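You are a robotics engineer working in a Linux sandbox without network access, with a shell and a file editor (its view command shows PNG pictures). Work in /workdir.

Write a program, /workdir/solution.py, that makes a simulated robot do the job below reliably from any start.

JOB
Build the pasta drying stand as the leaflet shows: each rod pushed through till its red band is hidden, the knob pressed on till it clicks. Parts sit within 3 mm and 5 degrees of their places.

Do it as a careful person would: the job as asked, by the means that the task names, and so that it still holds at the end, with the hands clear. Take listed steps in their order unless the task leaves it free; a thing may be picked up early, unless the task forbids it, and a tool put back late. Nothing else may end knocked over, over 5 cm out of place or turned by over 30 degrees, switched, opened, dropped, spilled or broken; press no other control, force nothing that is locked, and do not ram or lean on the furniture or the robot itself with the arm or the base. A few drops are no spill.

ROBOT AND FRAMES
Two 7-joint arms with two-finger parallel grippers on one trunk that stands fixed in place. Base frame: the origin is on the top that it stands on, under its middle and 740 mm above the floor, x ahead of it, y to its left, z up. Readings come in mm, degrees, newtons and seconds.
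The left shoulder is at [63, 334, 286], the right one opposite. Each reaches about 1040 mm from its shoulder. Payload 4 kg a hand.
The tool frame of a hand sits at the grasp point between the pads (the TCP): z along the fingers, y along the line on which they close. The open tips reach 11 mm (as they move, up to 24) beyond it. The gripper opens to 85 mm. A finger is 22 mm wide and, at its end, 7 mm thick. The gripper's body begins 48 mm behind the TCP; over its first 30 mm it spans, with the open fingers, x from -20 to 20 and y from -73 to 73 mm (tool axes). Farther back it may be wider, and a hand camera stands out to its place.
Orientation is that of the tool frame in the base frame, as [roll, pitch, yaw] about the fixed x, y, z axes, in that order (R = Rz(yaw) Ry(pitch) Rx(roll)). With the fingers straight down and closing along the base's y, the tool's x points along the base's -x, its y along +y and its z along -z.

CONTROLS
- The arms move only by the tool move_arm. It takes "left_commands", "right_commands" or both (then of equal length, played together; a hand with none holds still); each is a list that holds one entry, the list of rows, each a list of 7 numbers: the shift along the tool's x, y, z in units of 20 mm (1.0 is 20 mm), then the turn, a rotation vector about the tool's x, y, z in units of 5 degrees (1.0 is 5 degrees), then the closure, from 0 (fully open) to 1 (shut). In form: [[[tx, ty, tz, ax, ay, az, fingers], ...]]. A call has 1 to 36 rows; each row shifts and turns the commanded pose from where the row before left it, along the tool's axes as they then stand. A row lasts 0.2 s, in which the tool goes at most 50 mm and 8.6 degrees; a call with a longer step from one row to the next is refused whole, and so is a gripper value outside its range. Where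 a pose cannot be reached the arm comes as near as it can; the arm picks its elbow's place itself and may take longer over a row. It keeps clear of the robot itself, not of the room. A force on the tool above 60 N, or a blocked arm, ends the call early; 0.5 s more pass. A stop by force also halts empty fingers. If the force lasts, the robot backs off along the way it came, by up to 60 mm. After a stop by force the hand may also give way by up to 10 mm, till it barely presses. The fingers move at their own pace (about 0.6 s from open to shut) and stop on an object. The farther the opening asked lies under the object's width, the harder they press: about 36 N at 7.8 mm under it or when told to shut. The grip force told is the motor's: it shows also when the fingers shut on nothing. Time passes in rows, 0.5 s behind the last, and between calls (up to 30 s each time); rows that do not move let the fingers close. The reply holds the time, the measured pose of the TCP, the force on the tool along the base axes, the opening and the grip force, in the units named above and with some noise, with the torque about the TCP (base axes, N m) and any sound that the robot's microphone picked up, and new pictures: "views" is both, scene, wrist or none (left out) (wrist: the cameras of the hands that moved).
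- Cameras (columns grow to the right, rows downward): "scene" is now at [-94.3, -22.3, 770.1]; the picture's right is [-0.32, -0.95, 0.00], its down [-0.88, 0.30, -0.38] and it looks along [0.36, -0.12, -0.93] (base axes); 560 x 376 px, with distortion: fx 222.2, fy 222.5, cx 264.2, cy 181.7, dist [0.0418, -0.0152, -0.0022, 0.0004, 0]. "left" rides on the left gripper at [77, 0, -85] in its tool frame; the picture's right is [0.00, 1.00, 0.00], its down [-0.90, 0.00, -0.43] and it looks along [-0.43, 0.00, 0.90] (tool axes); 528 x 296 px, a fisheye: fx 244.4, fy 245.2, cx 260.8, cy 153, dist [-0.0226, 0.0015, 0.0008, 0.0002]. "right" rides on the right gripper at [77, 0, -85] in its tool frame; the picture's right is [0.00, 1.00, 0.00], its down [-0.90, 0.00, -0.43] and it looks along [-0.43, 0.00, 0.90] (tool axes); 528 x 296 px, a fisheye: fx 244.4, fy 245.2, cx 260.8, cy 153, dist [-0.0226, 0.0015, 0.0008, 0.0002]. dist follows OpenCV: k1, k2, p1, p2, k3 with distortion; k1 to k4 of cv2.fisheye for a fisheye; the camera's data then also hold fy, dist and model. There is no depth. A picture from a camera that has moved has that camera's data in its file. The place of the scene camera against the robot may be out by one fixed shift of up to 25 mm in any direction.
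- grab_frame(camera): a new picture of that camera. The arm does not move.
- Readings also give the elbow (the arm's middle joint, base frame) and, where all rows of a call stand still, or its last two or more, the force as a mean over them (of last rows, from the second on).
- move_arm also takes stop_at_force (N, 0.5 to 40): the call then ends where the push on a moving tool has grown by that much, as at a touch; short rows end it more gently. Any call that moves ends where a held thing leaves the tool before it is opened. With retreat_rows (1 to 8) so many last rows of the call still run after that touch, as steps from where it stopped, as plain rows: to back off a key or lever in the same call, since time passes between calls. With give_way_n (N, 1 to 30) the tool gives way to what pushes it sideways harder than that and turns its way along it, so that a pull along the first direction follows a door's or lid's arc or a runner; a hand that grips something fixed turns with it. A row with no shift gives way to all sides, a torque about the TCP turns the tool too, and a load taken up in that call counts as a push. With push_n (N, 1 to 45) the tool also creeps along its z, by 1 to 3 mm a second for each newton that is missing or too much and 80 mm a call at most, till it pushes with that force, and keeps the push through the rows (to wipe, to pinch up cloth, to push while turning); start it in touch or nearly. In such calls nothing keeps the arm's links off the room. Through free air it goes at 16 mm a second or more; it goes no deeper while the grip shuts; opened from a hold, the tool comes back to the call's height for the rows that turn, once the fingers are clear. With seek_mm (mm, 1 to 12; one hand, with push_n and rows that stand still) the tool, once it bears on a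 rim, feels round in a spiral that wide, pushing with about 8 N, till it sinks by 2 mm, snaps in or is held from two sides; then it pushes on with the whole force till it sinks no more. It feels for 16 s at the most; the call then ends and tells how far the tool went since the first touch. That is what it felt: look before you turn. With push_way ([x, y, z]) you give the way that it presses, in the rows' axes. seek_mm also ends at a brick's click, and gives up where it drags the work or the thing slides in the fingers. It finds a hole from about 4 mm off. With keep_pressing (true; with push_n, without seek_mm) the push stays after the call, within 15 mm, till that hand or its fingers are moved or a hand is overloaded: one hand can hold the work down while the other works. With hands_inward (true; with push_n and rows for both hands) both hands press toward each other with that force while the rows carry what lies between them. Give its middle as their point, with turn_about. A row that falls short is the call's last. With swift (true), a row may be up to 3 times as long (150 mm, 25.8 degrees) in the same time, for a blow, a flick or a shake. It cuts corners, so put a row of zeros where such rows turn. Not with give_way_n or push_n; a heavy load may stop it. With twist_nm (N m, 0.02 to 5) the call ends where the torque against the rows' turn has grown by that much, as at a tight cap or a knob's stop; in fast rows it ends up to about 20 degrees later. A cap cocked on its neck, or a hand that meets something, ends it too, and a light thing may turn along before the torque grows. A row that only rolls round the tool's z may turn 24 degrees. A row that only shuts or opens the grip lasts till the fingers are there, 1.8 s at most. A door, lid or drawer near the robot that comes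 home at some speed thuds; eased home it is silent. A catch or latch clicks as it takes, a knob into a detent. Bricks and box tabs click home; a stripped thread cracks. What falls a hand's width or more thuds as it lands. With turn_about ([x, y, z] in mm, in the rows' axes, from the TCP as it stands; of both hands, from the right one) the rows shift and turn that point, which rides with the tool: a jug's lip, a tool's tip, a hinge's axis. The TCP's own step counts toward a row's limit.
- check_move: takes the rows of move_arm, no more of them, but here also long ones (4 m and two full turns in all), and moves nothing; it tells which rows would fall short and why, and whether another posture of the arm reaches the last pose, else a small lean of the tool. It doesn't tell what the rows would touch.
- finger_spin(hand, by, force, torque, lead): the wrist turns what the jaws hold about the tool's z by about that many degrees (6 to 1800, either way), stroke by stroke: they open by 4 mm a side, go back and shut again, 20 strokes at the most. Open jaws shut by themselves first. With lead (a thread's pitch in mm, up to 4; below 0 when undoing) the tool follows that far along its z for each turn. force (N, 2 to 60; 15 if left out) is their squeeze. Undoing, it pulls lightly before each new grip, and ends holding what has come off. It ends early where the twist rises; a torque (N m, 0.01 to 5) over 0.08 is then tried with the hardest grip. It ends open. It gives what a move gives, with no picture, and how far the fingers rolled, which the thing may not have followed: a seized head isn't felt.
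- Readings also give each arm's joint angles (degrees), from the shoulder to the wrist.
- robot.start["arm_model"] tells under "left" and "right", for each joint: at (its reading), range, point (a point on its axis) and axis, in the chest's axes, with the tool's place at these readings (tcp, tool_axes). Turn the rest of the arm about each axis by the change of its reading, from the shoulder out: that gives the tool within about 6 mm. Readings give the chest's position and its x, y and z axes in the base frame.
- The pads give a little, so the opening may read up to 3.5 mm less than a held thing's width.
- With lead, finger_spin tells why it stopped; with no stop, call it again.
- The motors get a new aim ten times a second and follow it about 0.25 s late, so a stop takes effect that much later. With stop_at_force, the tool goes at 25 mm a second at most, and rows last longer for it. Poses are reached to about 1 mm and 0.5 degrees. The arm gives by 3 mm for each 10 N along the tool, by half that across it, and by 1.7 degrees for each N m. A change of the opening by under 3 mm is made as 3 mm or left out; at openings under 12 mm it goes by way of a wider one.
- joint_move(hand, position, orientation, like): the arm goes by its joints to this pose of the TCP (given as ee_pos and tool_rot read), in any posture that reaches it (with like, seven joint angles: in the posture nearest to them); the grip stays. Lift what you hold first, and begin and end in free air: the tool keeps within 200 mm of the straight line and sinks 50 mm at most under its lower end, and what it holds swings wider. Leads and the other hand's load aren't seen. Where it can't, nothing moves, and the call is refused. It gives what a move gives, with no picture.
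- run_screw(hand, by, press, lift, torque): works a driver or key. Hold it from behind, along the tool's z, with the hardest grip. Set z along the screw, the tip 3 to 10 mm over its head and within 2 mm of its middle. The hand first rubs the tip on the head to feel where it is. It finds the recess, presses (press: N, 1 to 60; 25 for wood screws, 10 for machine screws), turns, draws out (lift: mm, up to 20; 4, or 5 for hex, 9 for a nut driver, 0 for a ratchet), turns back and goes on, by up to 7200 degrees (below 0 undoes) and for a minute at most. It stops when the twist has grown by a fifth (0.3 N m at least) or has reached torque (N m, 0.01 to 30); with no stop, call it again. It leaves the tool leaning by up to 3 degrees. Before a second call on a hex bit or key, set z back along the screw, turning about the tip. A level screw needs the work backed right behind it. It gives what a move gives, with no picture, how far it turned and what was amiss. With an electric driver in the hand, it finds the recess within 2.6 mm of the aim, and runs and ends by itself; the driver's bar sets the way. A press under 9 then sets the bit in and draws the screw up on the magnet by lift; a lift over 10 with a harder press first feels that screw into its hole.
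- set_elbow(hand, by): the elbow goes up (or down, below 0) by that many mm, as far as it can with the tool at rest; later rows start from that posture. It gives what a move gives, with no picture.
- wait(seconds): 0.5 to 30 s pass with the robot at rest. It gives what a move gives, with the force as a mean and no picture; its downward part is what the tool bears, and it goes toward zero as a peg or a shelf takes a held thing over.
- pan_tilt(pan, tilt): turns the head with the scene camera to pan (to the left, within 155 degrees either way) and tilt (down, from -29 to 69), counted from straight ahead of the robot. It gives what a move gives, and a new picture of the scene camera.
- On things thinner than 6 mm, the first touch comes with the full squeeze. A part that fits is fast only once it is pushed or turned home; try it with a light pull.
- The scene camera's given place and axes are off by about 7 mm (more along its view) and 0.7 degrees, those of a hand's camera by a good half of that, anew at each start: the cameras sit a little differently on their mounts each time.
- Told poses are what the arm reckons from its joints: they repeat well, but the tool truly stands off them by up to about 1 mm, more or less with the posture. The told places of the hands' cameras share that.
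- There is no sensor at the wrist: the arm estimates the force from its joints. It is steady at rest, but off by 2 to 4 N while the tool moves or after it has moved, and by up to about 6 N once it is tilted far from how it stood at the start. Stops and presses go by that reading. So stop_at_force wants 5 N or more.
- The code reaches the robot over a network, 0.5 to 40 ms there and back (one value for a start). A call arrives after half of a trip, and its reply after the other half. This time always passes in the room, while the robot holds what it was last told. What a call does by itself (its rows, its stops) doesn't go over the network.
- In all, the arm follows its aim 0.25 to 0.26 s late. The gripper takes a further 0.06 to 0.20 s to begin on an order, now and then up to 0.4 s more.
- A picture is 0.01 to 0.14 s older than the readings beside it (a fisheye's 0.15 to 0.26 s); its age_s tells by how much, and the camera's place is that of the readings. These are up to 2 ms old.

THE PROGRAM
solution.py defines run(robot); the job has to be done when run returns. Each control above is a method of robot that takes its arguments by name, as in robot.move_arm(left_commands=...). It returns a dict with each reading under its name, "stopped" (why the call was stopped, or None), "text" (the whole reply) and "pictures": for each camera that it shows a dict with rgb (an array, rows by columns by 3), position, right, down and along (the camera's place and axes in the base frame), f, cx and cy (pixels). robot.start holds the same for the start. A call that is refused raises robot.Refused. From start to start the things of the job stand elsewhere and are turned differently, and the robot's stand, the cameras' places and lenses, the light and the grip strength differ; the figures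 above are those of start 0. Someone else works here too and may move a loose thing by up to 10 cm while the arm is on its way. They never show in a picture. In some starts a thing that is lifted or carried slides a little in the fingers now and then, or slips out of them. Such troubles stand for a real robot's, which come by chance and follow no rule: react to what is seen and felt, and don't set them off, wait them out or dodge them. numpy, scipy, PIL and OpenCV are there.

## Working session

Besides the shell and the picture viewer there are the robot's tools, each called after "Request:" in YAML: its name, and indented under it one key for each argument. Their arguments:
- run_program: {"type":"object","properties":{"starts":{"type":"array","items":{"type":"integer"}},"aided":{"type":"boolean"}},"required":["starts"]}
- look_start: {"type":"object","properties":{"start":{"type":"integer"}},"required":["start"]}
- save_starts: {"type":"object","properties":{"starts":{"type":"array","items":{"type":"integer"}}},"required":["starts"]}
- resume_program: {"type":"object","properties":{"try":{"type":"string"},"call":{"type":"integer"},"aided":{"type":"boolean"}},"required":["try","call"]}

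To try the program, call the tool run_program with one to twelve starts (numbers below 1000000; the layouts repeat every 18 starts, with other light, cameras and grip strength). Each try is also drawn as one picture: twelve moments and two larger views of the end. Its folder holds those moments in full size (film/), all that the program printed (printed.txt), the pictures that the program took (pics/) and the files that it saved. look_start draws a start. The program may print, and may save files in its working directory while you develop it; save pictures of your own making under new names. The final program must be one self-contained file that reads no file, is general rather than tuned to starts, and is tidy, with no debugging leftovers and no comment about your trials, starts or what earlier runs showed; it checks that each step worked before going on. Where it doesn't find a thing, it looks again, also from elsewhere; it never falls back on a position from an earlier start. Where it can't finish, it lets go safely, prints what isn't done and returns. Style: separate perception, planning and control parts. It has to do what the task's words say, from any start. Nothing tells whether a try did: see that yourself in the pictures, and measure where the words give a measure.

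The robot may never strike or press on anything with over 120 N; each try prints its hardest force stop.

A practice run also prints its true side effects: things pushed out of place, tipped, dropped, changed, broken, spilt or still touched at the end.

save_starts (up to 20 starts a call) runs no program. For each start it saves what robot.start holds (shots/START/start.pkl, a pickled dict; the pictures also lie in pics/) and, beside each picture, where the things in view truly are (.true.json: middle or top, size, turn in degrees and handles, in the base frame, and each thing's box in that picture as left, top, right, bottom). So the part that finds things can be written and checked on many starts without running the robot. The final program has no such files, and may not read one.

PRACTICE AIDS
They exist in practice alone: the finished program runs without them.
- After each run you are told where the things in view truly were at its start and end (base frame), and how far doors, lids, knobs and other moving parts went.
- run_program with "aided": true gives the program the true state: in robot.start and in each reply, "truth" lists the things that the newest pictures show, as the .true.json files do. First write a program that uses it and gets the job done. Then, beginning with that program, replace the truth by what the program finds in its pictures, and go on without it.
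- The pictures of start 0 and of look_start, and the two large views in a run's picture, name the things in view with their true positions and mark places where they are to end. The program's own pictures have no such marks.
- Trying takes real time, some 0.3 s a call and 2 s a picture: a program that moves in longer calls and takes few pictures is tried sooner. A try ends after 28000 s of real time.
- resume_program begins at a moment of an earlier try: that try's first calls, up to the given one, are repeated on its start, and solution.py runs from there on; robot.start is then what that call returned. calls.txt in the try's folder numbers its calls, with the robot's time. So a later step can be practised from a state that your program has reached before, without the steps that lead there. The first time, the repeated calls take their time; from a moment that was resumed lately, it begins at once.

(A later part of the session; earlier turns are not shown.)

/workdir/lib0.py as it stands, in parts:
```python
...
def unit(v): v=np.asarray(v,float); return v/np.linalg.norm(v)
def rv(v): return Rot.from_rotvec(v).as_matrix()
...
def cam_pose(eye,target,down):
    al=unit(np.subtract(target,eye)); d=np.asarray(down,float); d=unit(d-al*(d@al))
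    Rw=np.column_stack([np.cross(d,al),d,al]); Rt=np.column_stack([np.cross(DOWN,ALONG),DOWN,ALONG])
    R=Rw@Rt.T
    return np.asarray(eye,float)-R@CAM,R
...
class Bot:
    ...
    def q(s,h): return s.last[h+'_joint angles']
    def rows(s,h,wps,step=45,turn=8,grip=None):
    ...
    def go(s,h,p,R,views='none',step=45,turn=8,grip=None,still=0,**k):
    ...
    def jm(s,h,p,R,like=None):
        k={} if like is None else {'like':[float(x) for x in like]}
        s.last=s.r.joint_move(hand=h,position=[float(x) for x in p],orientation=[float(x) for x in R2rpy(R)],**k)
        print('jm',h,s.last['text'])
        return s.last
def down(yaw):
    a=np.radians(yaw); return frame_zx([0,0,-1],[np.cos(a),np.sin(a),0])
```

View /workdir/tmp/b.png

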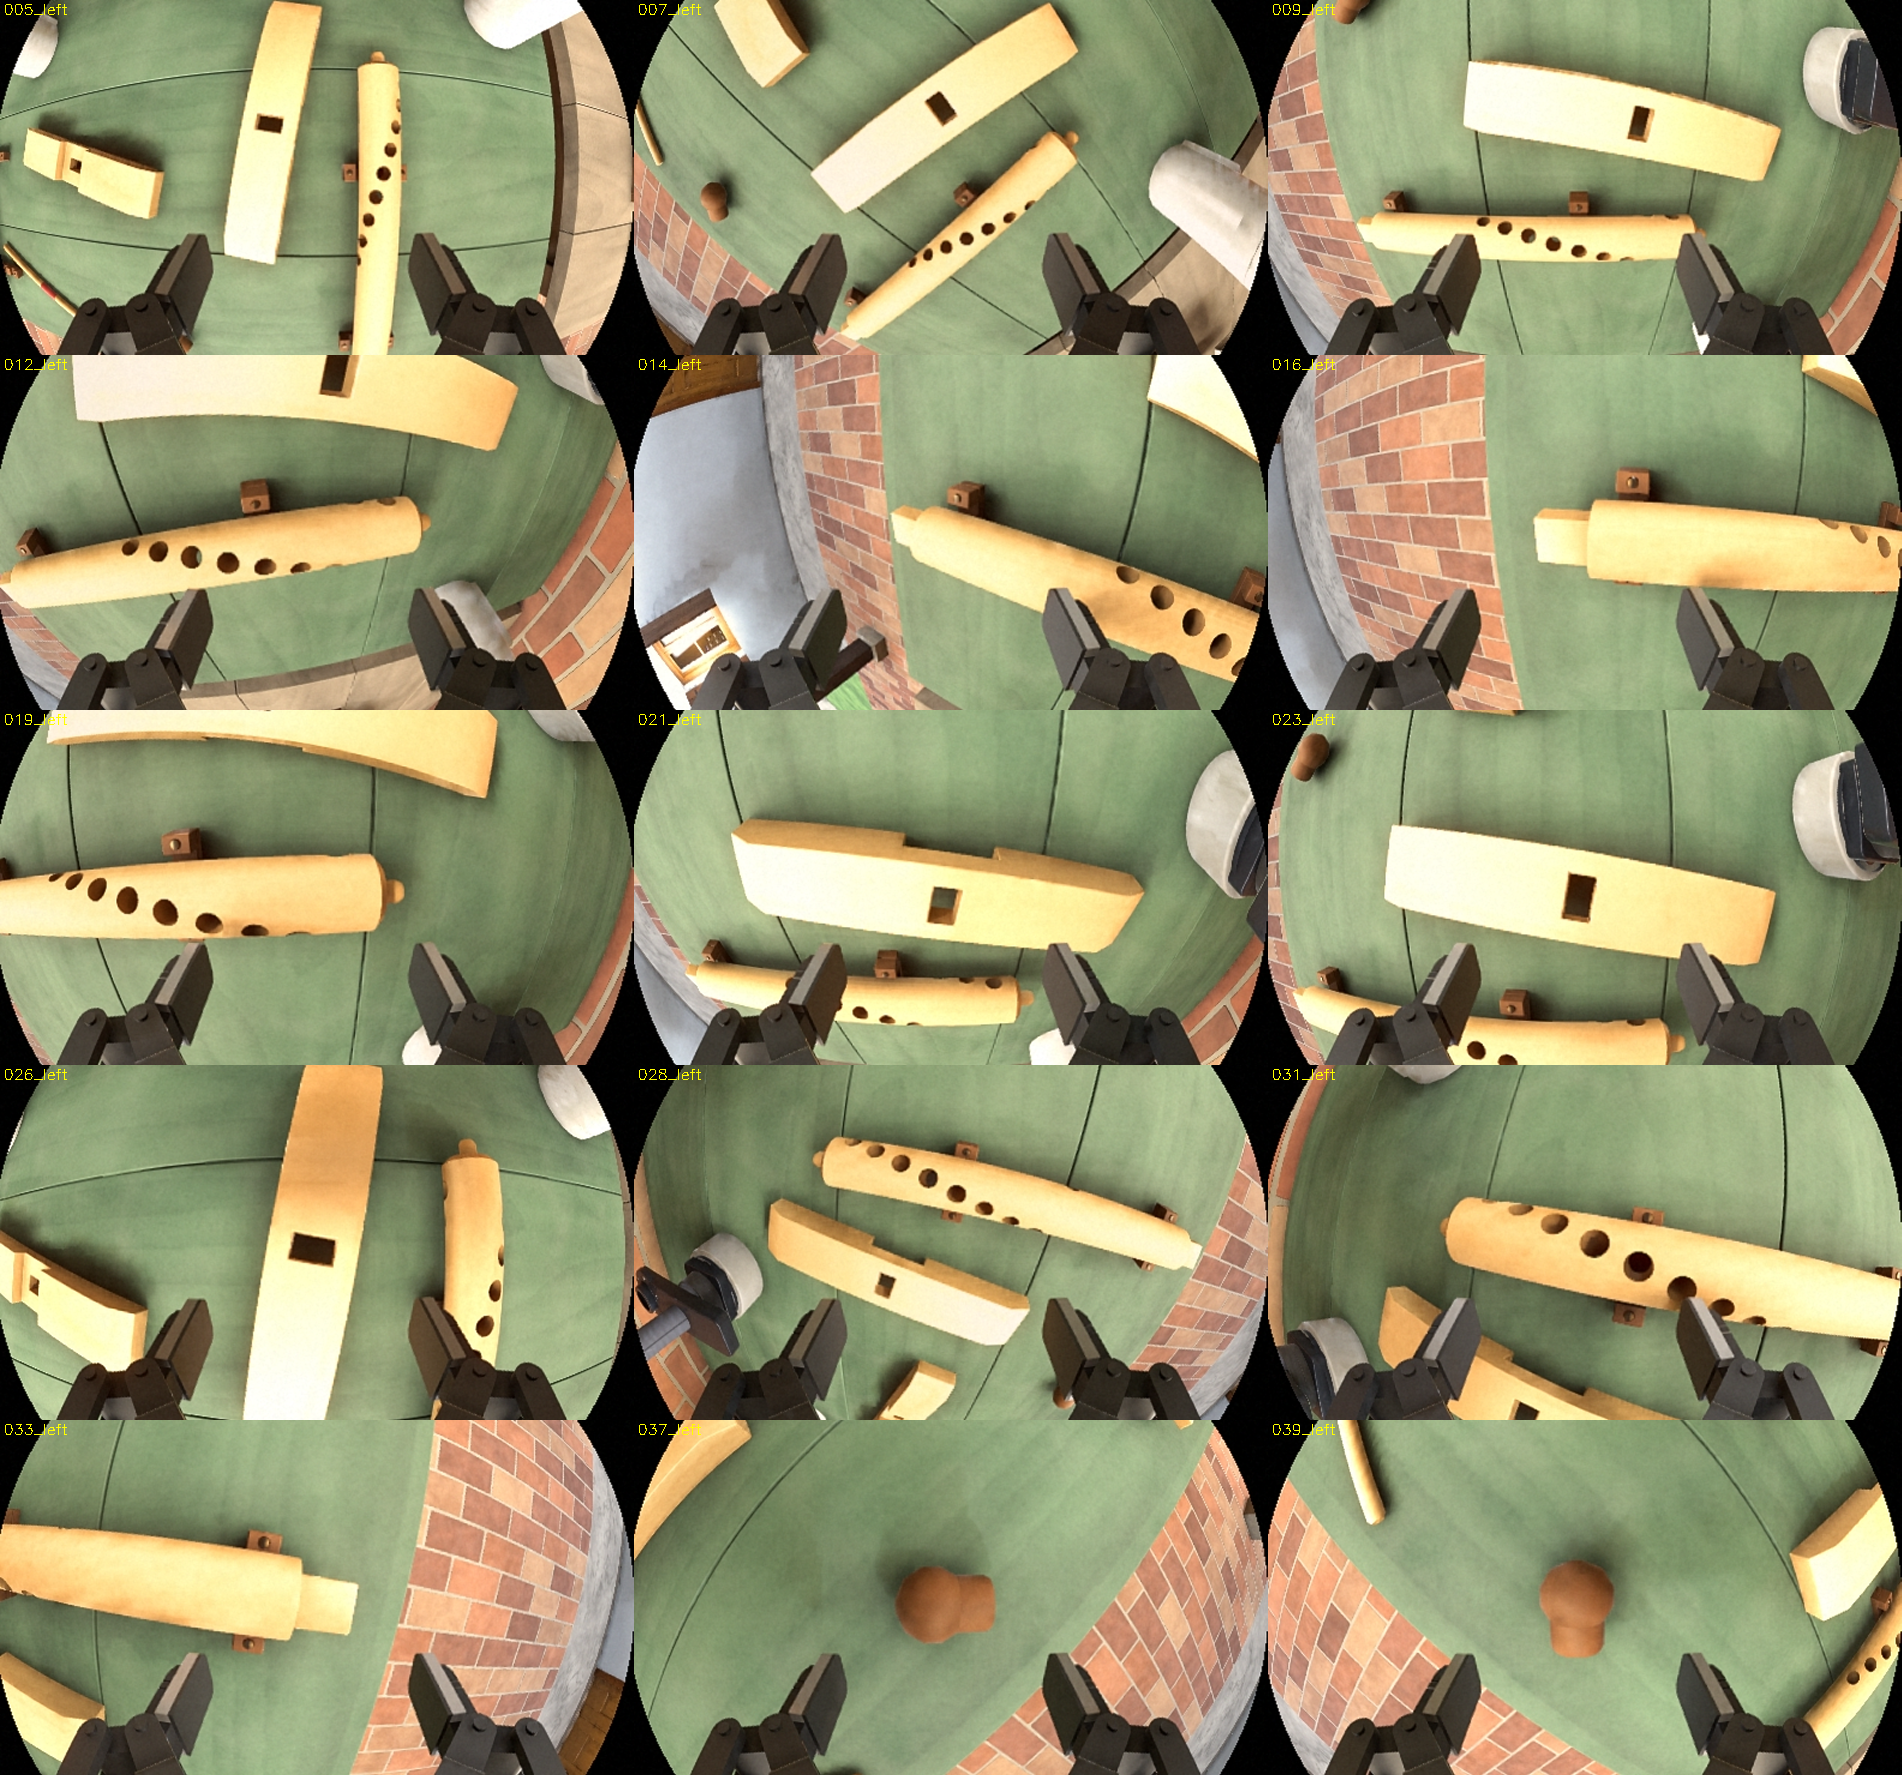

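View /workdir/tmp/c.png

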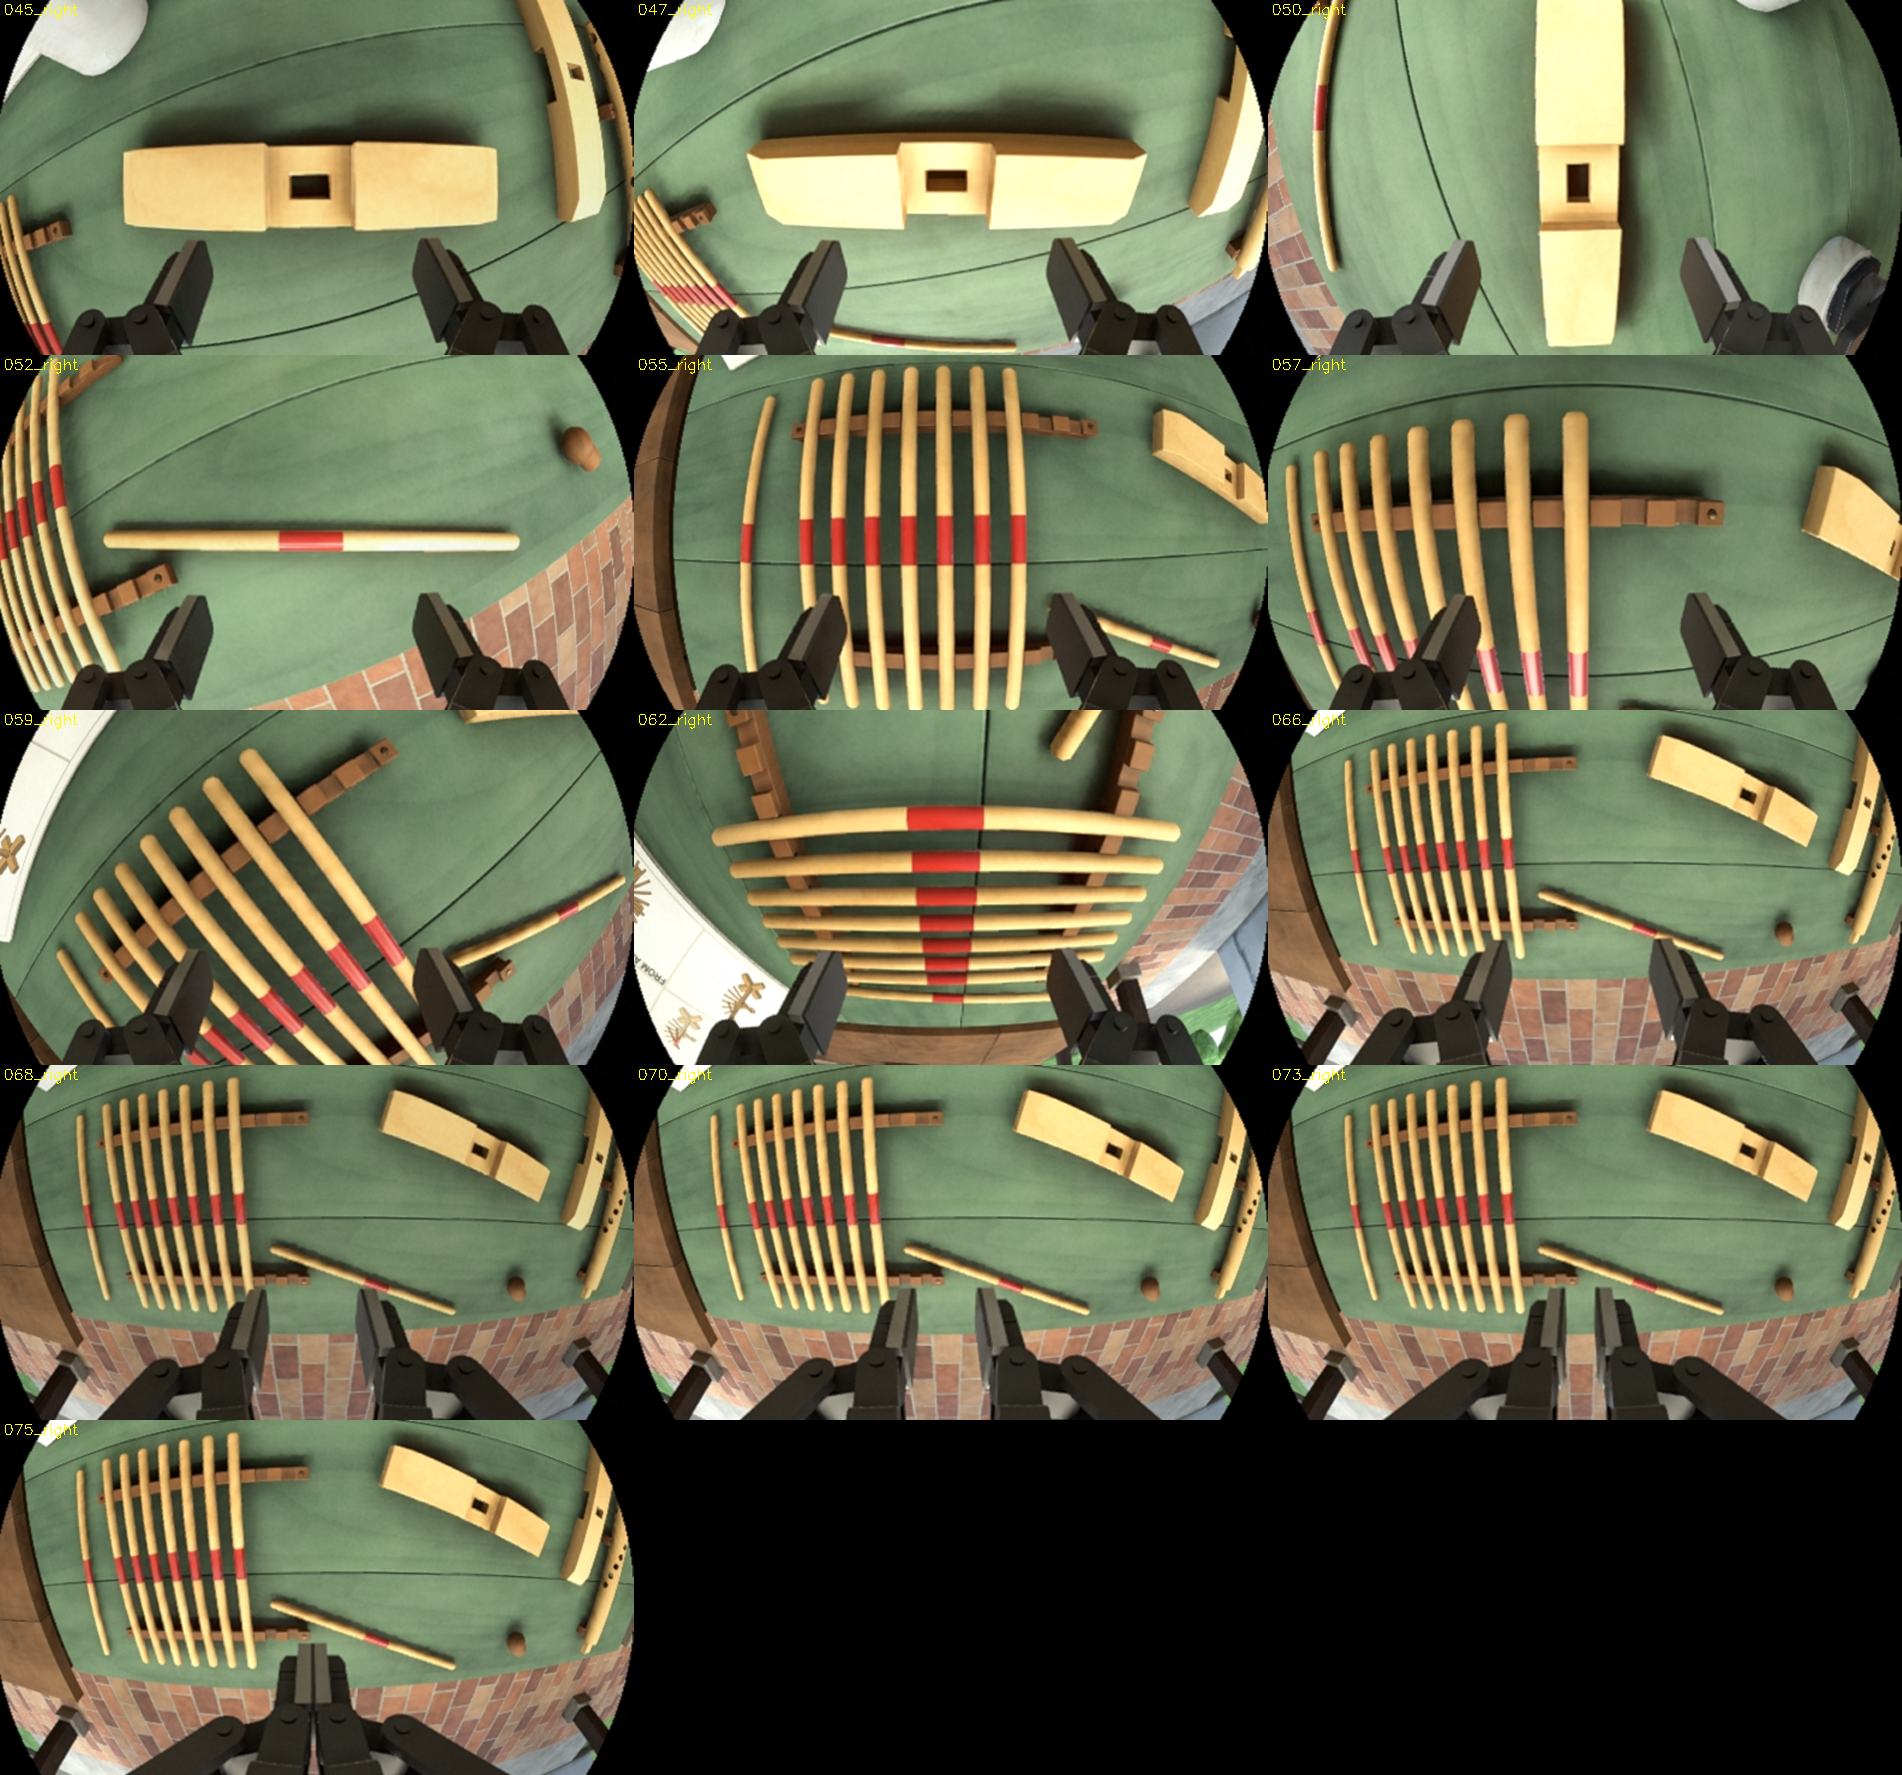

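```bash
cd /workdir; cat > meas.py <<'EOF'
import numpy as np, pickle, cv2
from scipy.optimize import least_squares
from scipy.ndimage import map_coordinates
from lib0 import *
class View:
    def __init__(s,pic):
        s.rgb=pic['rgb']; s.C0=np.array(pic['position'],float)
        M=np.column_stack([pic['right'],pic['down'],pic['along']]); u,_,v=np.linalg.svd(M); s.R0=u@v
        s.f=np.array([pic['f'],pic['fy']]); s.c=np.array([pic['cx'],pic['cy']]); s.k=pic['dist']; s.set(np.zeros(9))
    def set(s,m):
        s.C=s.C0+s.R0@m[:3]; s.R=s.R0@rv(np.radians(m[3:6])); s.ff=s.f*(1+m[6]/100); s.cc=s.c+m[7:9]
    def proj(s,P):
        X=(P-s.C)@s.R; r=np.hypot(X[:,0],X[:,1])+1e-9; t=np.arctan2(r,X[:,2]); t2=t*t; k=s.k
        d=t*(1+t2*(k[0]+t2*(k[1]+t2*(k[2]+t2*k[3]))))
        return X[:,:2]*(d/r)[:,None]*s.ff+s.cc
def seg(a,b,n,out,ch=0):
    a=np.array(a,float);b=np.array(b,float);t=(np.arange(n)+.7)/(n+.4)
    return a+t[:,None]*(b-a),np.tile(unit(b-a),(n,1)),np.tile(out,(n,1)).astype(float),np.full(n,ch)
def search(v,P,T,O,ch,rad):
    u=v.proj(P); t=v.proj(P+T*.1)-u; t/=np.linalg.norm(t,axis=1)[:,None]; n=np.c_[t[:,1],-t[:,0]]
    n*=np.sign(((v.proj(P+O*.1)-u)*n).sum(1))[:,None]
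    s=np.arange(-rad-2,rad+2.01,.25); 
    prof=0
    for dt in (-1,0,1):
        X=u[:,None]+s[None,:,None]*n[:,None]+dt*t[:,None]
        prof=prof+np.stack([map_coordinates(v.rgb[:,:,c].astype(np.float32),[X[...,1],X[...,0]],order=1,mode='nearest') for c in range(3)],-1)/3
    I=np.where(ch[:,None]==1,prof[...,1],prof[...,0])
    from scipy.ndimage import gaussian_filter1d
    g=-gaussian_filter1d(I,2.5,axis=1,order=1)*4
    k=g[:,8:-8].argmax(1)+8; i=np.arange(len(k)); a,b,c=g[i,k-1],g[i,k],g[i,k+1]
    off=s[k]+.25*np.clip(.5*(a-c)/(a-2*b+c-1e-9),-1,1)
    outc=prof[i,np.minimum(k+8,len(s)-1)]; inc=prof[i,k-8]
    ok=(b>15)&(k>8)&(k<len(s)-9)&(u[:,0]>4)&(u[:,0]<523)&(u[:,1]>4)&(u[:,1]<291)&(np.linalg.norm(u-v.c,axis=1)<245)
    ok&=(inc[:,0]>140)&(inc[:,0]>inc[:,2]+15)
    ok&=np.where(ch==0,outc[:,1]>outc[:,2]+6,True)
    return u+off[:,None]*n,n,ok
def prism_edges(prof,hw,eye,n=5):
    """silhouette edges of a profile (x,z; counter-clockwise) drawn out along y"""
    E=[];m=len(prof); N=[];F=[]
    for i in range(m):
        a,b=prof[i],prof[(i+1)%m]; nn=unit([b[1]-a[1],0,a[0]-b[0]]); N.append(nn); F.append(nn@(eye-[a[0],0,a[1]])>0)
    for i in range(m):
        a,b=prof[i],prof[(i+1)%m]; L=np.hypot(b[0]-a[0],b[1]-a[1])
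        for sy in (-1,1):
            fs=sy*eye[1]>hw
            E.append((seg([a[0],sy*hw,a[1]],[b[0],sy*hw,b[1]],CNT.setdefault((id(prof.__class__),m,i,round(L/8)),max(2,int(L/6))) if 0 else NS[i],N[i]+[0,sy,0]),fs!=F[i]))
        E.append((seg([a[0],-hw,a[1]],[a[0],hw,a[1]],8,N[i]+N[i-1]),F[i]!=F[i-1] and np.cross(N[i-1],N[i])[1]<0))
    return E
def bar(d,eye,upper):
    global NS
    L,W,H,bx,bz,nw,nz,ma,mb=d
    if upper: prof=[(-L,0),(-nw,0),(-nw,nz),(nw,nz),(nw,0),(L,0),(L,bz),(bx,H),(-bx,H),(-L,bz)]; NS=[16,2,8,2,16,3,4,36,4,3]
    else: prof=[(-L,0),(L,0),(L,bz),(bx,H),(nw,H),(nw,nz),(-nw,nz),(-nw,H),(-bx,H),(-L,bz)]; NS=[36,3,4,14,2,8,2,14,4,3]
    E=prism_edges(prof,W,eye)
    z=H if upper else nz; a,b=(mb,ma) if upper else (ma,mb)
    for s in (-1,1):
        E.append((seg([s*a,-b*.8,z],[s*a,b*.8,z],8,[-s,0,0],2),True)); E.append((seg([-a*.8,s*b,z],[a*.8,s*b,z],8,[0,-s,0],2),True))
    return E
def cylsil(r,z0,z1,eye,n,ch=0):
    D=np.hypot(eye[0],eye[1]); a0=np.arctan2(eye[1],eye[0]); E=[]
    for s in (-1,1):
        a=a0+s*np.arccos(r/D); o=np.array([np.cos(a),np.sin(a),0]); E.append((seg(o*r+[0,0,z0],o*r+[0,0,z1],n,o,ch),True))
    return E
def rim(r,z,sgn,eye,n=24):
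    a=np.arange(n)*2*np.pi/n; o=np.c_[np.cos(a),np.sin(a),0*a]; P=o*r+[0,0,z]
    vis=(((eye-P)*o).sum(1)>0)!=(sgn*(eye[2]-z)>0)
    return [((P,np.c_[-o[:,1],o[:,0],0*a],o+[0,0,sgn],np.zeros(n,int)),vis&(np.abs(unit(eye[:2])@o[:,:2].T)>.3))]
def post(d,eye):
    global NS
    r,Hh,ta,tb,tl,pr,pl,hr,z0,dz,da,a0=d
    E=cylsil(r,3,Hh-3,eye,40)+rim(r,Hh,1,eye)+rim(r,0,-1,eye)+cylsil(pr,Hh+2,Hh+8,eye,4)
    NS=[8,8,0,8]; e=prism_edges([(-ta,-tl),(ta,-tl),(ta,-1),(-ta,-1)],tb,eye); E+=[x for x in e if len(x[0][0])]
    E.append((seg([-1,0,Hh+pl],[1,0,Hh+pl],2,[0,0,1]),abs(eye[2]-Hh)<40 and abs(eye[0])<abs(eye[1])))
    t=np.arange(16)*np.pi/8
    for i in range(9):
        for s in (0,180):
            a=np.radians(a0+da*(i-4)+s); ax=np.array([np.cos(a),np.sin(a),0]); la=np.array([-ax[1],ax[0],0])
            def pt(t): y=hr*np.cos(t); return np.sqrt(r*r-y*y)[:,None]*ax+y[:,None]*la+(z0+dz*(i-4)+hr*np.sin(t))[:,None]*[0,0,1]
            P=pt(t); T=pt(t+.01)-P; T/=np.linalg.norm(T,axis=1)[:,None]; c=ax*r+[0,0,z0+dz*(i-4)]
            nn=P*[1,1,0]/r; O=c-P; O-=nn*(O*nn).sum(1)[:,None]
            E.append(((P,T,O,np.full(16,2)),unit(eye-c)@ax>.6))
    return E
def rod(d,eye):
    r,L,b=d
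    E=cylsil(r,-L+8,L-8,eye,40)
    a0=np.arctan2(eye[1],eye[0])
    for s in (-1,1):
        for a in a0+np.array([-.6,-.3,0,.3,.6]):
            o=np.array([np.cos(a),np.sin(a),0]); E.append((((o*r+[0,0,s*b])[None],np.array([[-o[1],o[0],0]]),np.array([[0,0,-s*1.]]),np.array([1])),True))
    return E
def cat(E):
    return [np.concatenate([e[0][k] for e in E]) for k in range(4)]+[np.concatenate([np.broadcast_to(e[1],len(e[0][0])) for e in E])]
def Rz(a): return rv([0,0,np.radians(a)])
EOF
cat > m1.py <<'EOF'
from meas import *
import sys
log=pickle.load(open('runs/005_start2/log.pkl','rb'))
V=[(h,View(g['pictures'][h])) for h,g in log[:24]]
RP=np.array([[0,0,-1],[1,0,0],[0,-1,0.]])  # columns: x->+y, y->-z, z->-x
p0=dict(ml=np.zeros(9),mr=np.zeros(9),bias=np.zeros(2),
 ub=np.array([216,62,170.]),lb=np.array([248,-190,75.]),po=np.array([462,162,27,0,0.]),rod=np.array([440,-312,67.]),
 du=np.array([130,25,30,112,20,25.3,15,13.5,8.5]),dl=np.array([130,25,30,112,20,25.3,15,13.5,8.5]),
 dp=np.array([19,300,13,8,28,5,15,6.3,200,20,20,90.]),dr=np.array([6,150,19.]))
keys=list(p0); sz=np.cumsum([0]+[len(p0[k]) for k in keys]); x0=np.concatenate([p0[k] for k in keys])
sig=np.full(len(x0),3.); 
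for o in (0,9): sig[o+3:o+6]=.5; sig[o+6:o+9]=float(sys.argv[1])
un=lambda x:{k:x[sz[i]:sz[i+1]] for i,k in enumerate(keys)}
def objs(p):
    return [(Rz(p['ub'][2]),np.r_[p['ub'][:2],0],lambda e:bar(p['du'],e,True)),(Rz(p['lb'][2]),np.r_[p['lb'][:2],0],lambda e:bar(p['dl'],e,False)),
     (rv(np.radians([0,p['po'][3],p['po'][4]]))@RP,p['po'][:3],lambda e:post(p['dp'],e)),
     (Rz(p['rod'][2])@RP,np.r_[p['rod'][:2],6],lambda e:rod(p['dr'],e))]
x=x0.copy()
for it,rad in enumerate([9,7,5,3,2,2]):
    p=un(x); M=[]
    for vi,(h,v) in enumerate(V):
        v.set(p['m'+h[0]])
        for oi,(R,t,fn) in enumerate(objs(p)):
            eye=R.T@(v.C-t); P,T,O,ch,vis=cat(fn(eye)); W=P@R.T+t
            u,n,ok=search(v,W,T@R.T,O@R.T,ch,rad); ok&=vis&(np.linalg.norm(W-v.C,axis=1)<330)
            if ok.sum()>5: M.append((vi,oi,eye,ok,u[ok],n[ok],ch[ok]))
    cache={}
    def res(x):
        p=un(x); ob=objs(p); out=[]
        for h,v in V: v.set(p['m'+h[0]])
        for j,(vi,oi,eye,ok,u,n,ch) in enumerate(M):
            R,t,fn=ob[oi]; key=(j,p[['du','dl','dp','dr'][oi]].tobytes())
            if key not in cache: cache[key]=cat(fn(eye))[0][ok]
            out.append((((V[vi][1].proj(cache[key]@R.T+t)-u)*n).sum(1)+p['bias'][int(V[vi][0]=='right')])/.3)
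        return np.concatenate(out+[(x-x0)/sig])
    for k in range(2):
        r=res(x); J=np.array([(res(x+1e-3*e)-r)/1e-3 for e in np.eye(len(x))]).T; d=np.zeros(len(x))
        for _ in range(10):
            w=1/(1+((r+J@d)/(rad*.8))**2); w[-len(x):]=1; d=-np.linalg.solve(J.T@(J*w[:,None]),J.T@(w*r))
        x=x+d
    r=res(x); print(it,len(r),np.median(np.abs(r))*.3)
np.set_printoptions(precision=2,suppress=True,linewidth=150)
for k,v in un(x).items(): print(k,v)
pickle.dump(un(x),open('tmp/m1.pkl','wb'))
p=un(x); o=0
for vi,oi,eye,ok,u,n,ch in M:
    print((vi,oi),round(float(np.median(np.abs(r[o:o+len(u)])))*.3,2),end='; '); o+=len(u)
for vi,(h,v) in enumerate(V):
    S=4; im=cv2.resize(v.rgb[:,:,::-1],None,fx=S,fy=S,interpolation=cv2.INTER_CUBIC)
    for R,t,fn in objs(p):
        P,T,O,ch,vis=cat(fn(R.T@(v.C-t)))
        for a in v.proj(P[vis]@R.T+t): cv2.circle(im,tuple(((a+.5)*S-.5).round().astype(int)),1,(255,0,0),-1)
    cv2.imwrite(f'tmp/v{vi}.png',im)
EOF
time python3 m1.py 0.001
```

```text
0 3826 0.29838674019068867
1 3876 0.24363924112008592
2 3830 0.22912572389800498
3 3719 0.196490230518362
4 3674 0.17910242147739058
5 3674 0.18152575849233848
ml [1.52 1.05 2.51 0.28 0.05 0.27 0.   0.   0.  ]
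mr [ 0.21 -1.63  5.77 -0.23  0.3   0.47 -0.    0.    0.  ]
bias [ 0.18 -0.03]
ub [214.92  62.09 169.8 ]
lb [ 248.08 -188.87   74.63]
po [460.57 161.72  28.42  -0.07   0.06]
rod [ 439.87 -310.37   67.45]
du [129.25  24.73  30.73 109.27  21.27  26.19  16.42  12.35   7.33]
dl [127.35  24.91  29.36 107.42  22.51  25.81  14.61  12.14   7.35]
dp [ 18.9  297.55  11.57   6.42  27.87  16.38  17.85   6.25 201.71  19.95  19.93  86.06]
dr [  6.06 149.99  18.71]
(0, 0) 0.19; (0, 1) 0.33; (0, 2) 0.21; (1, 0) 0.16; (1, 1) 0.1; (1, 2) 0.14; (2, 0) 0.12; (2, 2) 0.17; (3, 0) 0.32; (3, 2) 0.29; (4, 0) 0.16; (4, 2) 0.15; (5, 2) 0.14; (6, 0) 0.19; (6, 2) 0.29; (7, 0) 0.25; (7, 2) 0.16; (8, 0) 0.19; (8, 2) 0.26; (9, 0) 0.23; (9, 1) 0.36; (9, 2) 0.14; (10, 0) 0.24; (10, 2) 0.17; (11, 0) 0.31; (11, 2) 0.12; (12, 0) 1.22; (12, 2) 0.25; (13, 1) 0.87; (14, 0) 0.94; (14, 2) 0.11; (14, 3) 0.14; (15, 0) 0.13; (15, 1) 0.19; (16, 0) 1.14; (16, 1) 0.14; (17, 1) 0.16; (17, 3) 0.1; (18, 3) 0.13; (19, 3) 0.49; (20, 1) 0.1; (21, 1) 0.14; (21, 3) 0.13; 
real	0m19.395s
user	0m20.488s
sys	0m0.383s
```

```bash
cd /workdir; python3 m1.py 0.5 | tail -12 | cut -c1-200; python3 -c "
import cv2,numpy as np
r=lambda i,a,b,c,d:cv2.imread(f'tmp/v{i}.png')[b:b+d,a:a+c]
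cv2.imwrite('tmp/a.png',np.vstack([np.hstack([r(5,800,350,900,500),r(6,600,400,900,500)]),np.hstack([r(16,300,350,900,500),r(7,300,300,900,500)]),np.hstack([r(11,500,350,900,500),r(12,500,300,900,500)])]))"
```

```text
ml [1.51 1.03 2.09 0.26 0.1  0.27 0.2  0.18 0.05]
mr [ 0.21 -1.53  8.38 -0.31  0.4   0.47 -0.74  0.43  0.4 ]
bias [ 0.16 -0.06]
ub [214.93  62.1  169.8 ]
lb [ 248.11 -188.85   74.64]
po [460.56 161.72  28.36  -0.05   0.07]
rod [ 439.87 -310.38   67.45]
du [129.2   24.73  30.76 109.25  21.29  26.17  16.37  12.33   7.32]
dl [127.48  24.78  29.3  107.98  21.65  25.62  14.63  12.02   7.25]
dp [ 18.92 297.55  11.59   6.43  27.91  16.43  17.8    6.23 201.7   19.95  19.93  86.06]
dr [  6.03 149.98  18.58]
(0, 0) 0.19; (0, 1) 0.15; (0, 2) 0.2; (1, 0) 0.17; (1, 1) 0.08; (1, 2) 0.13; (2, 0) 0.12; (2, 2) 0.18; (3, 0) 0.25; (3, 2) 0.29; (4, 0) 0.09; (4, 2) 0.13; (5, 2) 0.13; (6, 0) 0.17; (6, 2) 0.27; (7, 0)
```

View /workdir/tmp/a.png

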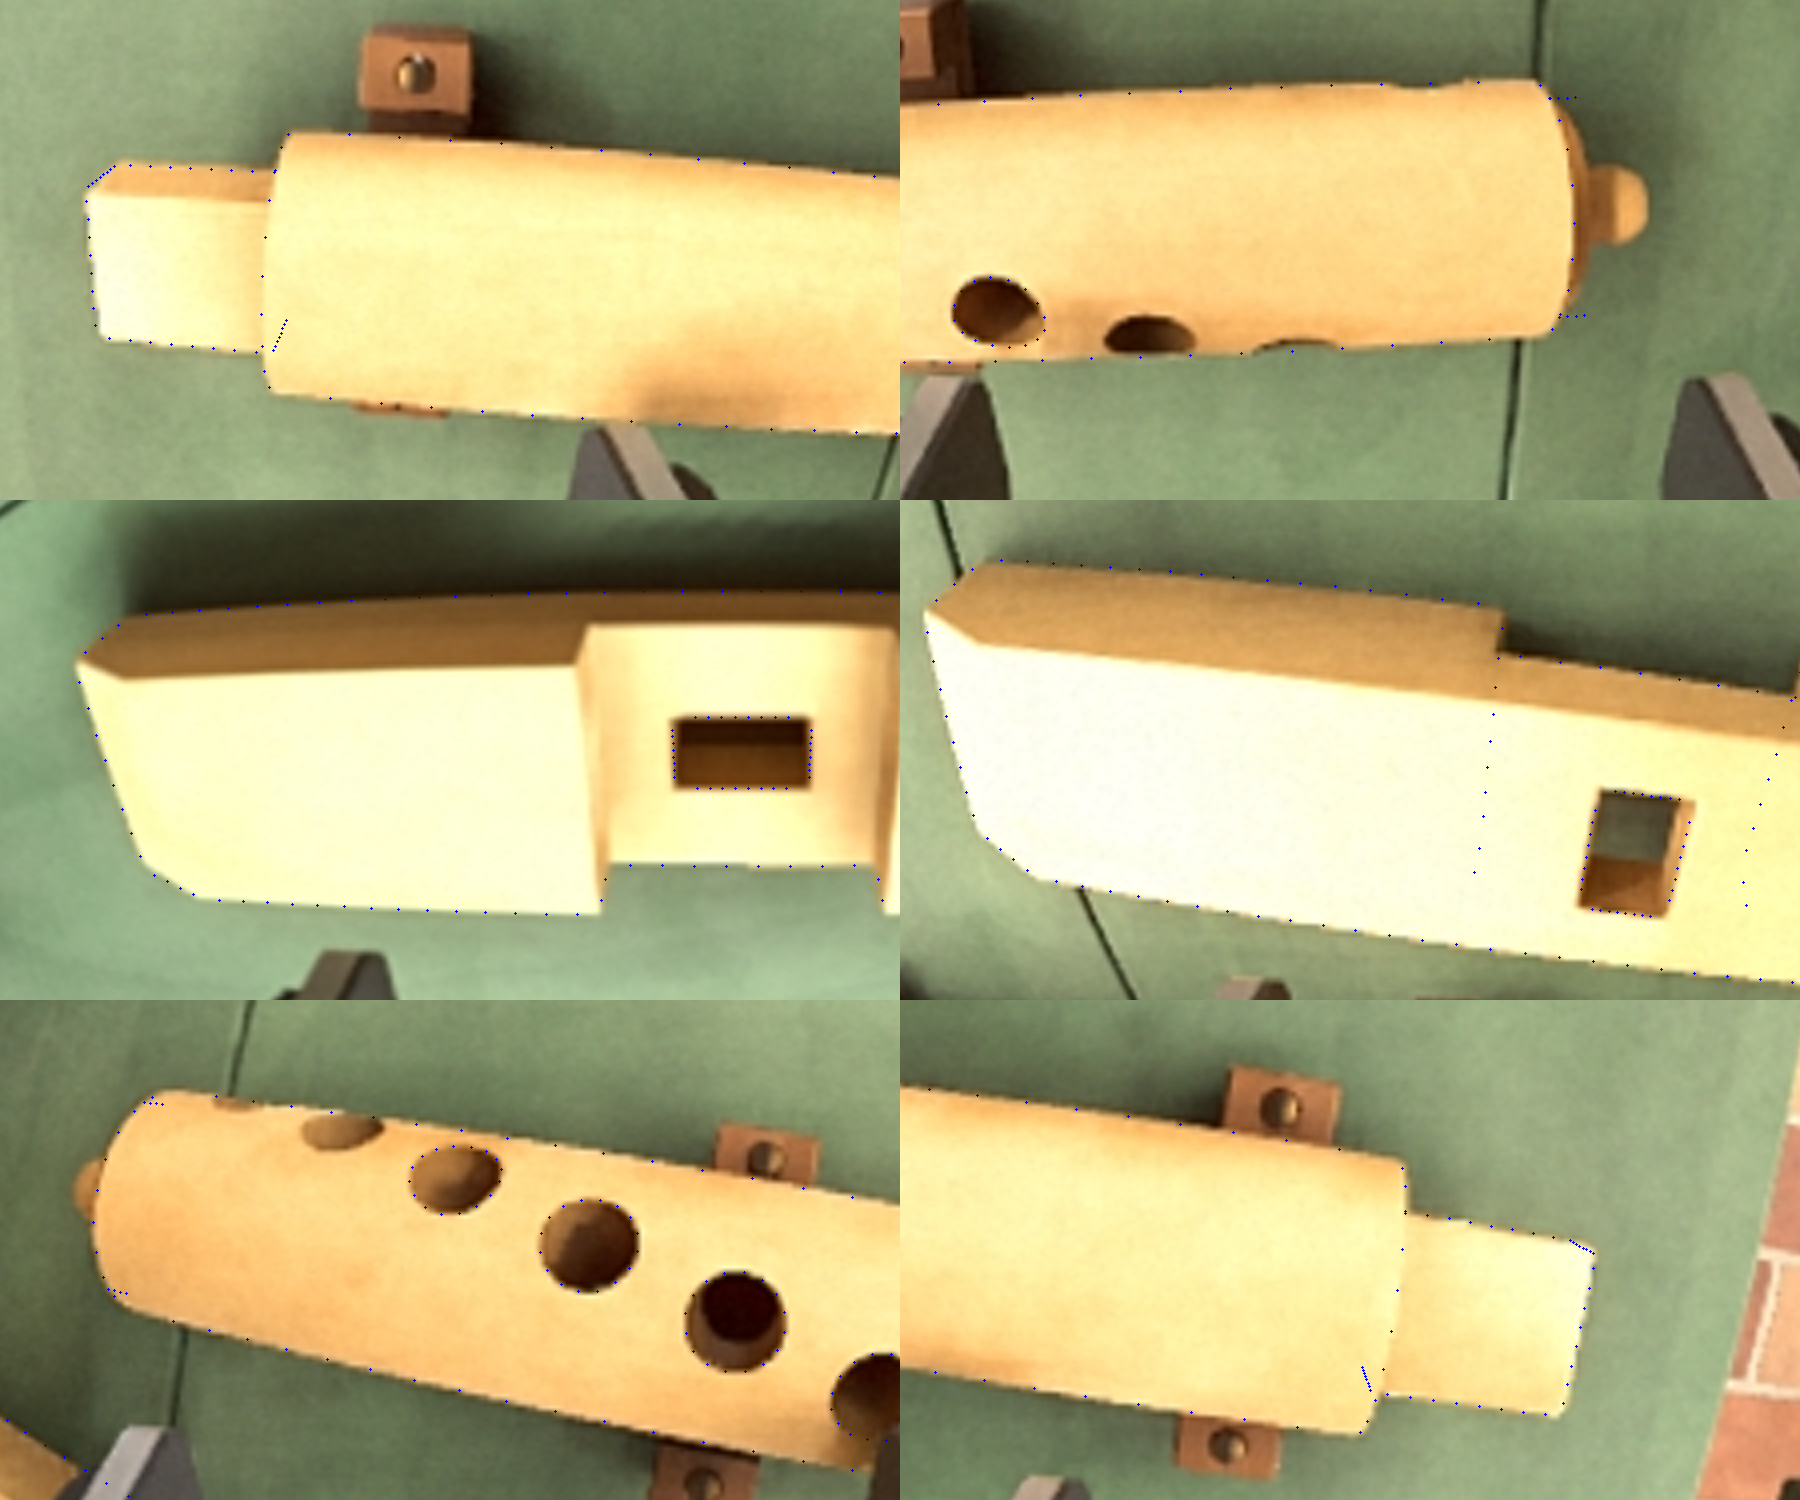

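```bash
cd /workdir; python3 - <<'EOF'
s=open('m1.py').read()
s=s.replace("po=np.array([462,162,27,0,0.])","po=np.array([462,162,27,0,0.,0]),vw=np.zeros(24*6)")
s=s.replace("dp=np.array([19,300,13,8,28,5,15,6.3,200,20,20,90.])","dp=np.array([19,297.5,12,7,28,5,17.5,6.3,202,20,20,90.])")
s=s.replace("112,20,25.3,15,13.5,8.5","110,21,25.5,15,12.3,7.3")
s=s.replace("un=lambda","""def S(k): i=keys.index(k); return sig[sz[i]:sz[i+1]]
S('du')[:3]=.01;S('dl')[:3]=.01;S('dp')[0]=.01;S('dp')[5]=.3;S('dr')[:2]=.01;S('vw')[:]=np.tile([.5,.5,.5,.1,.1,.1],24)
S('po')[5]=5
def setv(p):
    for i,(h,v) in enumerate(V): v.set(p['m'+h[0]]+np.r_[p['vw'][6*i:6*i+6],0,0,0])
un=lambda""")
s=s.replace("@RP,p['po'][:3]","@RP@Rz(p['po'][5]),p['po'][:3]")
s=s.replace("    p=un(x); M=[]\n","    p=un(x); M=[]; setv(p)\n").replace("        v.set(p['m'+h[0]])\n        for oi","        for oi").replace("for h,v in V: v.set(p['m'+h[0]])","setv(p)")
s=s.replace("for k,v in un(x).items(): print(k,v)","""for k,v in un(x).items(): print(k,v if k!='vw' else '')
vw=un(x)['vw'].reshape(-1,6)
for i,(h,v) in enumerate(V): print(i,v.R0@vw[i,:3],v.R0@vw[i,3:])""")
open('m2.py','w').write(s)
EOF
time python3 m2.py 0.001
```

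```text
0 4003 0.22467362955037395
1 3966 0.18512816985463845
2 3911 0.1568780201326225
3 3832 0.13807275526417964
4 3784 0.13207546973370063
5 3787 0.13206552673258412
ml [ 1.85  1.1   2.58  0.36  0.    0.21 -0.    0.    0.  ]
mr [-1.37 -2.15  5.   -0.28  0.24  0.52  0.    0.   -0.  ]
bias [ 0.12 -0.03]
ub [214.44  62.27 169.87]
lb [ 247.28 -191.23   74.64]
po [461.46 162.74  27.35  -0.06   0.13   4.99]
vw 
rod [ 439.52 -312.47   67.37]
du [130.    24.96  29.98 109.45  20.45  26.15  15.48  12.37   7.3 ]
dl [130.    25.    30.   109.52  20.31  25.88  15.19  12.11   7.34]
dp [ 19.03 299.45  11.82   6.6   27.93   5.15  17.92   6.25 202.92  20.08  19.95  81.05]
dr [  6.01 150.    18.72]
0 [0.3  0.16 0.28] [0.06 0.08 0.02]
1 [ 0.04 -0.17  0.41] [0.05 0.04 0.1 ]
2 [-0.17  0.34  0.04] [-0.02  0.01  0.01]
3 [ 0.08  0.25 -0.09] [-0.11  0.07 -0.02]
4 [ 0.29  0.48 -0.02] [ 0.01 -0.02  0.04]
5 [0.79 0.54 0.19] [ 0.07 -0.11 -0.02]
6 [-0.69  0.2   0.01] [ 0.14 -0.06  0.04]
7 [-0.35 -0.33  0.1 ] [-0.03  0.05 -0.01]
8 [-0.33  0.23  0.38] [ 0.02  0.01 -0.  ]
9 [0.05 0.37 0.13] [-0.1   0.1   0.03]
10 [-0.28  1.12  0.42] [-0.07 -0.   -0.02]
11 [-0.17  0.52 -0.14] [0.03 0.14 0.03]
12 [ 0.4   0.66 -0.29] [ 0.17 -0.02 -0.06]
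13 [ 0.37  0.05 -0.32] [ 0.01 -0.07  0.  ]
14 [ 0.97 -0.88 -0.68] [ 0.18 -0.06 -0.01]
15 [ 0.27 -0.99  0.26] [0.05 0.1  0.01]
16 [ 0.21 -0.58  0.04] [-0.1  -0.08 -0.03]
17 [-2.02 -1.11  0.  ] [-0.05  0.1   0.13]
18 [ 0.48 -0.41 -0.7 ] [-0.06 -0.05 -0.06]
19 [-0.24  0.1   0.17] [0.04 0.03 0.03]
20 [-0.3  -0.05  0.16] [ 0.01  0.02 -0.04]
21 [ 0.38 -0.47 -0.14] [-0.06 -0.04 -0.08]
22 [0. 0. 0.] [0. 0. 0.]
23 [0. 0. 0.] [0. 0. 0.]
(0, 0) 0.14; (0, 1) 0.11; (0, 2) 0.22; (1, 0) 0.12; (1, 1) 0.07; (1, 2) 0.14; (2, 0) 0.09; (2, 2) 0.18; (3, 0) 0.13; (3, 2) 0.09; (4, 0) 0.17; (4, 2) 0.14; (5, 2) 0.1; (6, 0) 0.09; (6, 2) 0.13; (7, 0) 0.23; (7, 2) 0.16; (8, 0) 0.13; (8, 2) 0.1; (9, 0) 0.16; (9, 1) 0.24; (9, 2) 0.11; (10, 0) 0.21; (10, 2) 0.1; (11, 0) 0.19; (11, 2) 0.11; (12, 0) 0.03; (12, 2) 0.12; (13, 1) 0.06; (14, 0) 0.23; (14, 2) 0.12; (14, 3) 0.08; (15, 0) 0.1; (15, 1) 0.15; (16, 0) 0.13; (16, 1) 0.12; (17, 1) 0.14; (17, 3) 0.11; (18, 3) 0.15; (19, 3) 0.31; (20, 1) 0.07; (21, 1) 0.04; (21, 3) 0.06; 
real	0m24.141s
user	0m26.149s
sys	0m0.296s
```

```bash
cd /workdir; cat > solution.py <<'EOF'
import sys,os,time
sys.path.insert(0,'/workdir')
from lib0 import *
def run(robot):
    b=Bot(robot); H='right'
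    def P(tag): print(tag,b.last['time'],b.last[H+'_ee_pos'],b.last[H+'_tool_rot'],b.last[H+'_ft_force'],b.last[H+'_gripper_width'],b.last['stopped'])
    def mv(rows,**k):
        b.last=robot.move_arm(right_commands=[rows],views='none',**k); P(str(rows[0])+str(len(rows)))
    b.go('left',[400,300,300],down(-120))
    t=time.time()
    b.last=robot.joint_move(hand=H,position=[380,-200,200],orientation=[180,0,0],like=[22,20,0,100,0,60,20]); P('jm'); print(b.q(H),time.time()-t)
    print(b.last['text'][:200])
    b.last=robot.joint_move(hand=H,position=[380,-200,200],orientation=[180,0,0],like=[0,30,40,100,-20,60,20]); P('jm'); print(b.q(H))
    b.last=robot.joint_move(hand=H,position=[380,-200,200],orientation=[180,0,0],like=[22,20,0,100,0,60,20]); P('jm'); print(b.q(H))
    for i in range(3):
        mv([[1,0,0,0,0,0,0]]); mv([[-1,0,0,0,0,0,0]])
    for i in range(4): mv([[0.01,0,0,0,0,0,0]])
    for i in range(4): mv([[-0.01,0,0,0,0,0,0]])
    for i in range(3): mv([[0,0.025,0,0,0,0,0]])
    for i in range(3): mv([[0,-0.025,0,0,0,0,0]])
    for i in range(2): mv([[0,0,0,0,0.04,0,0]])
    for i in range(2): mv([[0,0,0,0,-0.04,0,0]])
    mv([[0,0,0,0,0,0,0]]*3)
    for i in range(4): b.go(H,[390,-190,180],down(0))
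    for g in (0,.4,.7,1):
        b.go(H,[390,-190,45],down(0),grip=g,still=3)
        mv([[0,0,.1,0,0,0,g]]*22,stop_at_force=6); print(b.last['text'][:160])
        mv([[0,0,0,0,0,0,g]]*3)
        mv([[0,0,-.5,0,0,0,g]])
    r=robot.check_move(right_commands=[[[-25,0,0,0,0,0,0]]]); print(r)
    try:
        r=robot.joint_move(hand=H,position=[-50,-20,200],orientation=[180,0,0]); print(r['text'])
    except robot.Refused as e: print('refused',e)
    b.last=robot.joint_move(hand=H,position=[380,-250,300],orientation=[180,0,0],like=[22,20,0,100,0,60,20])
    p,R=cam_pose([450,-150,400],[0,0,350],[0,0,-1]); b.jm(H,p,R); robot.grab_frame(camera=H)
    p,R=cam_pose([450,-150,400],[400,300,400],[0,0,-1]); b.jm(H,p,R); robot.grab_frame(camera=H)
EOF
```

```text
(no output)
```

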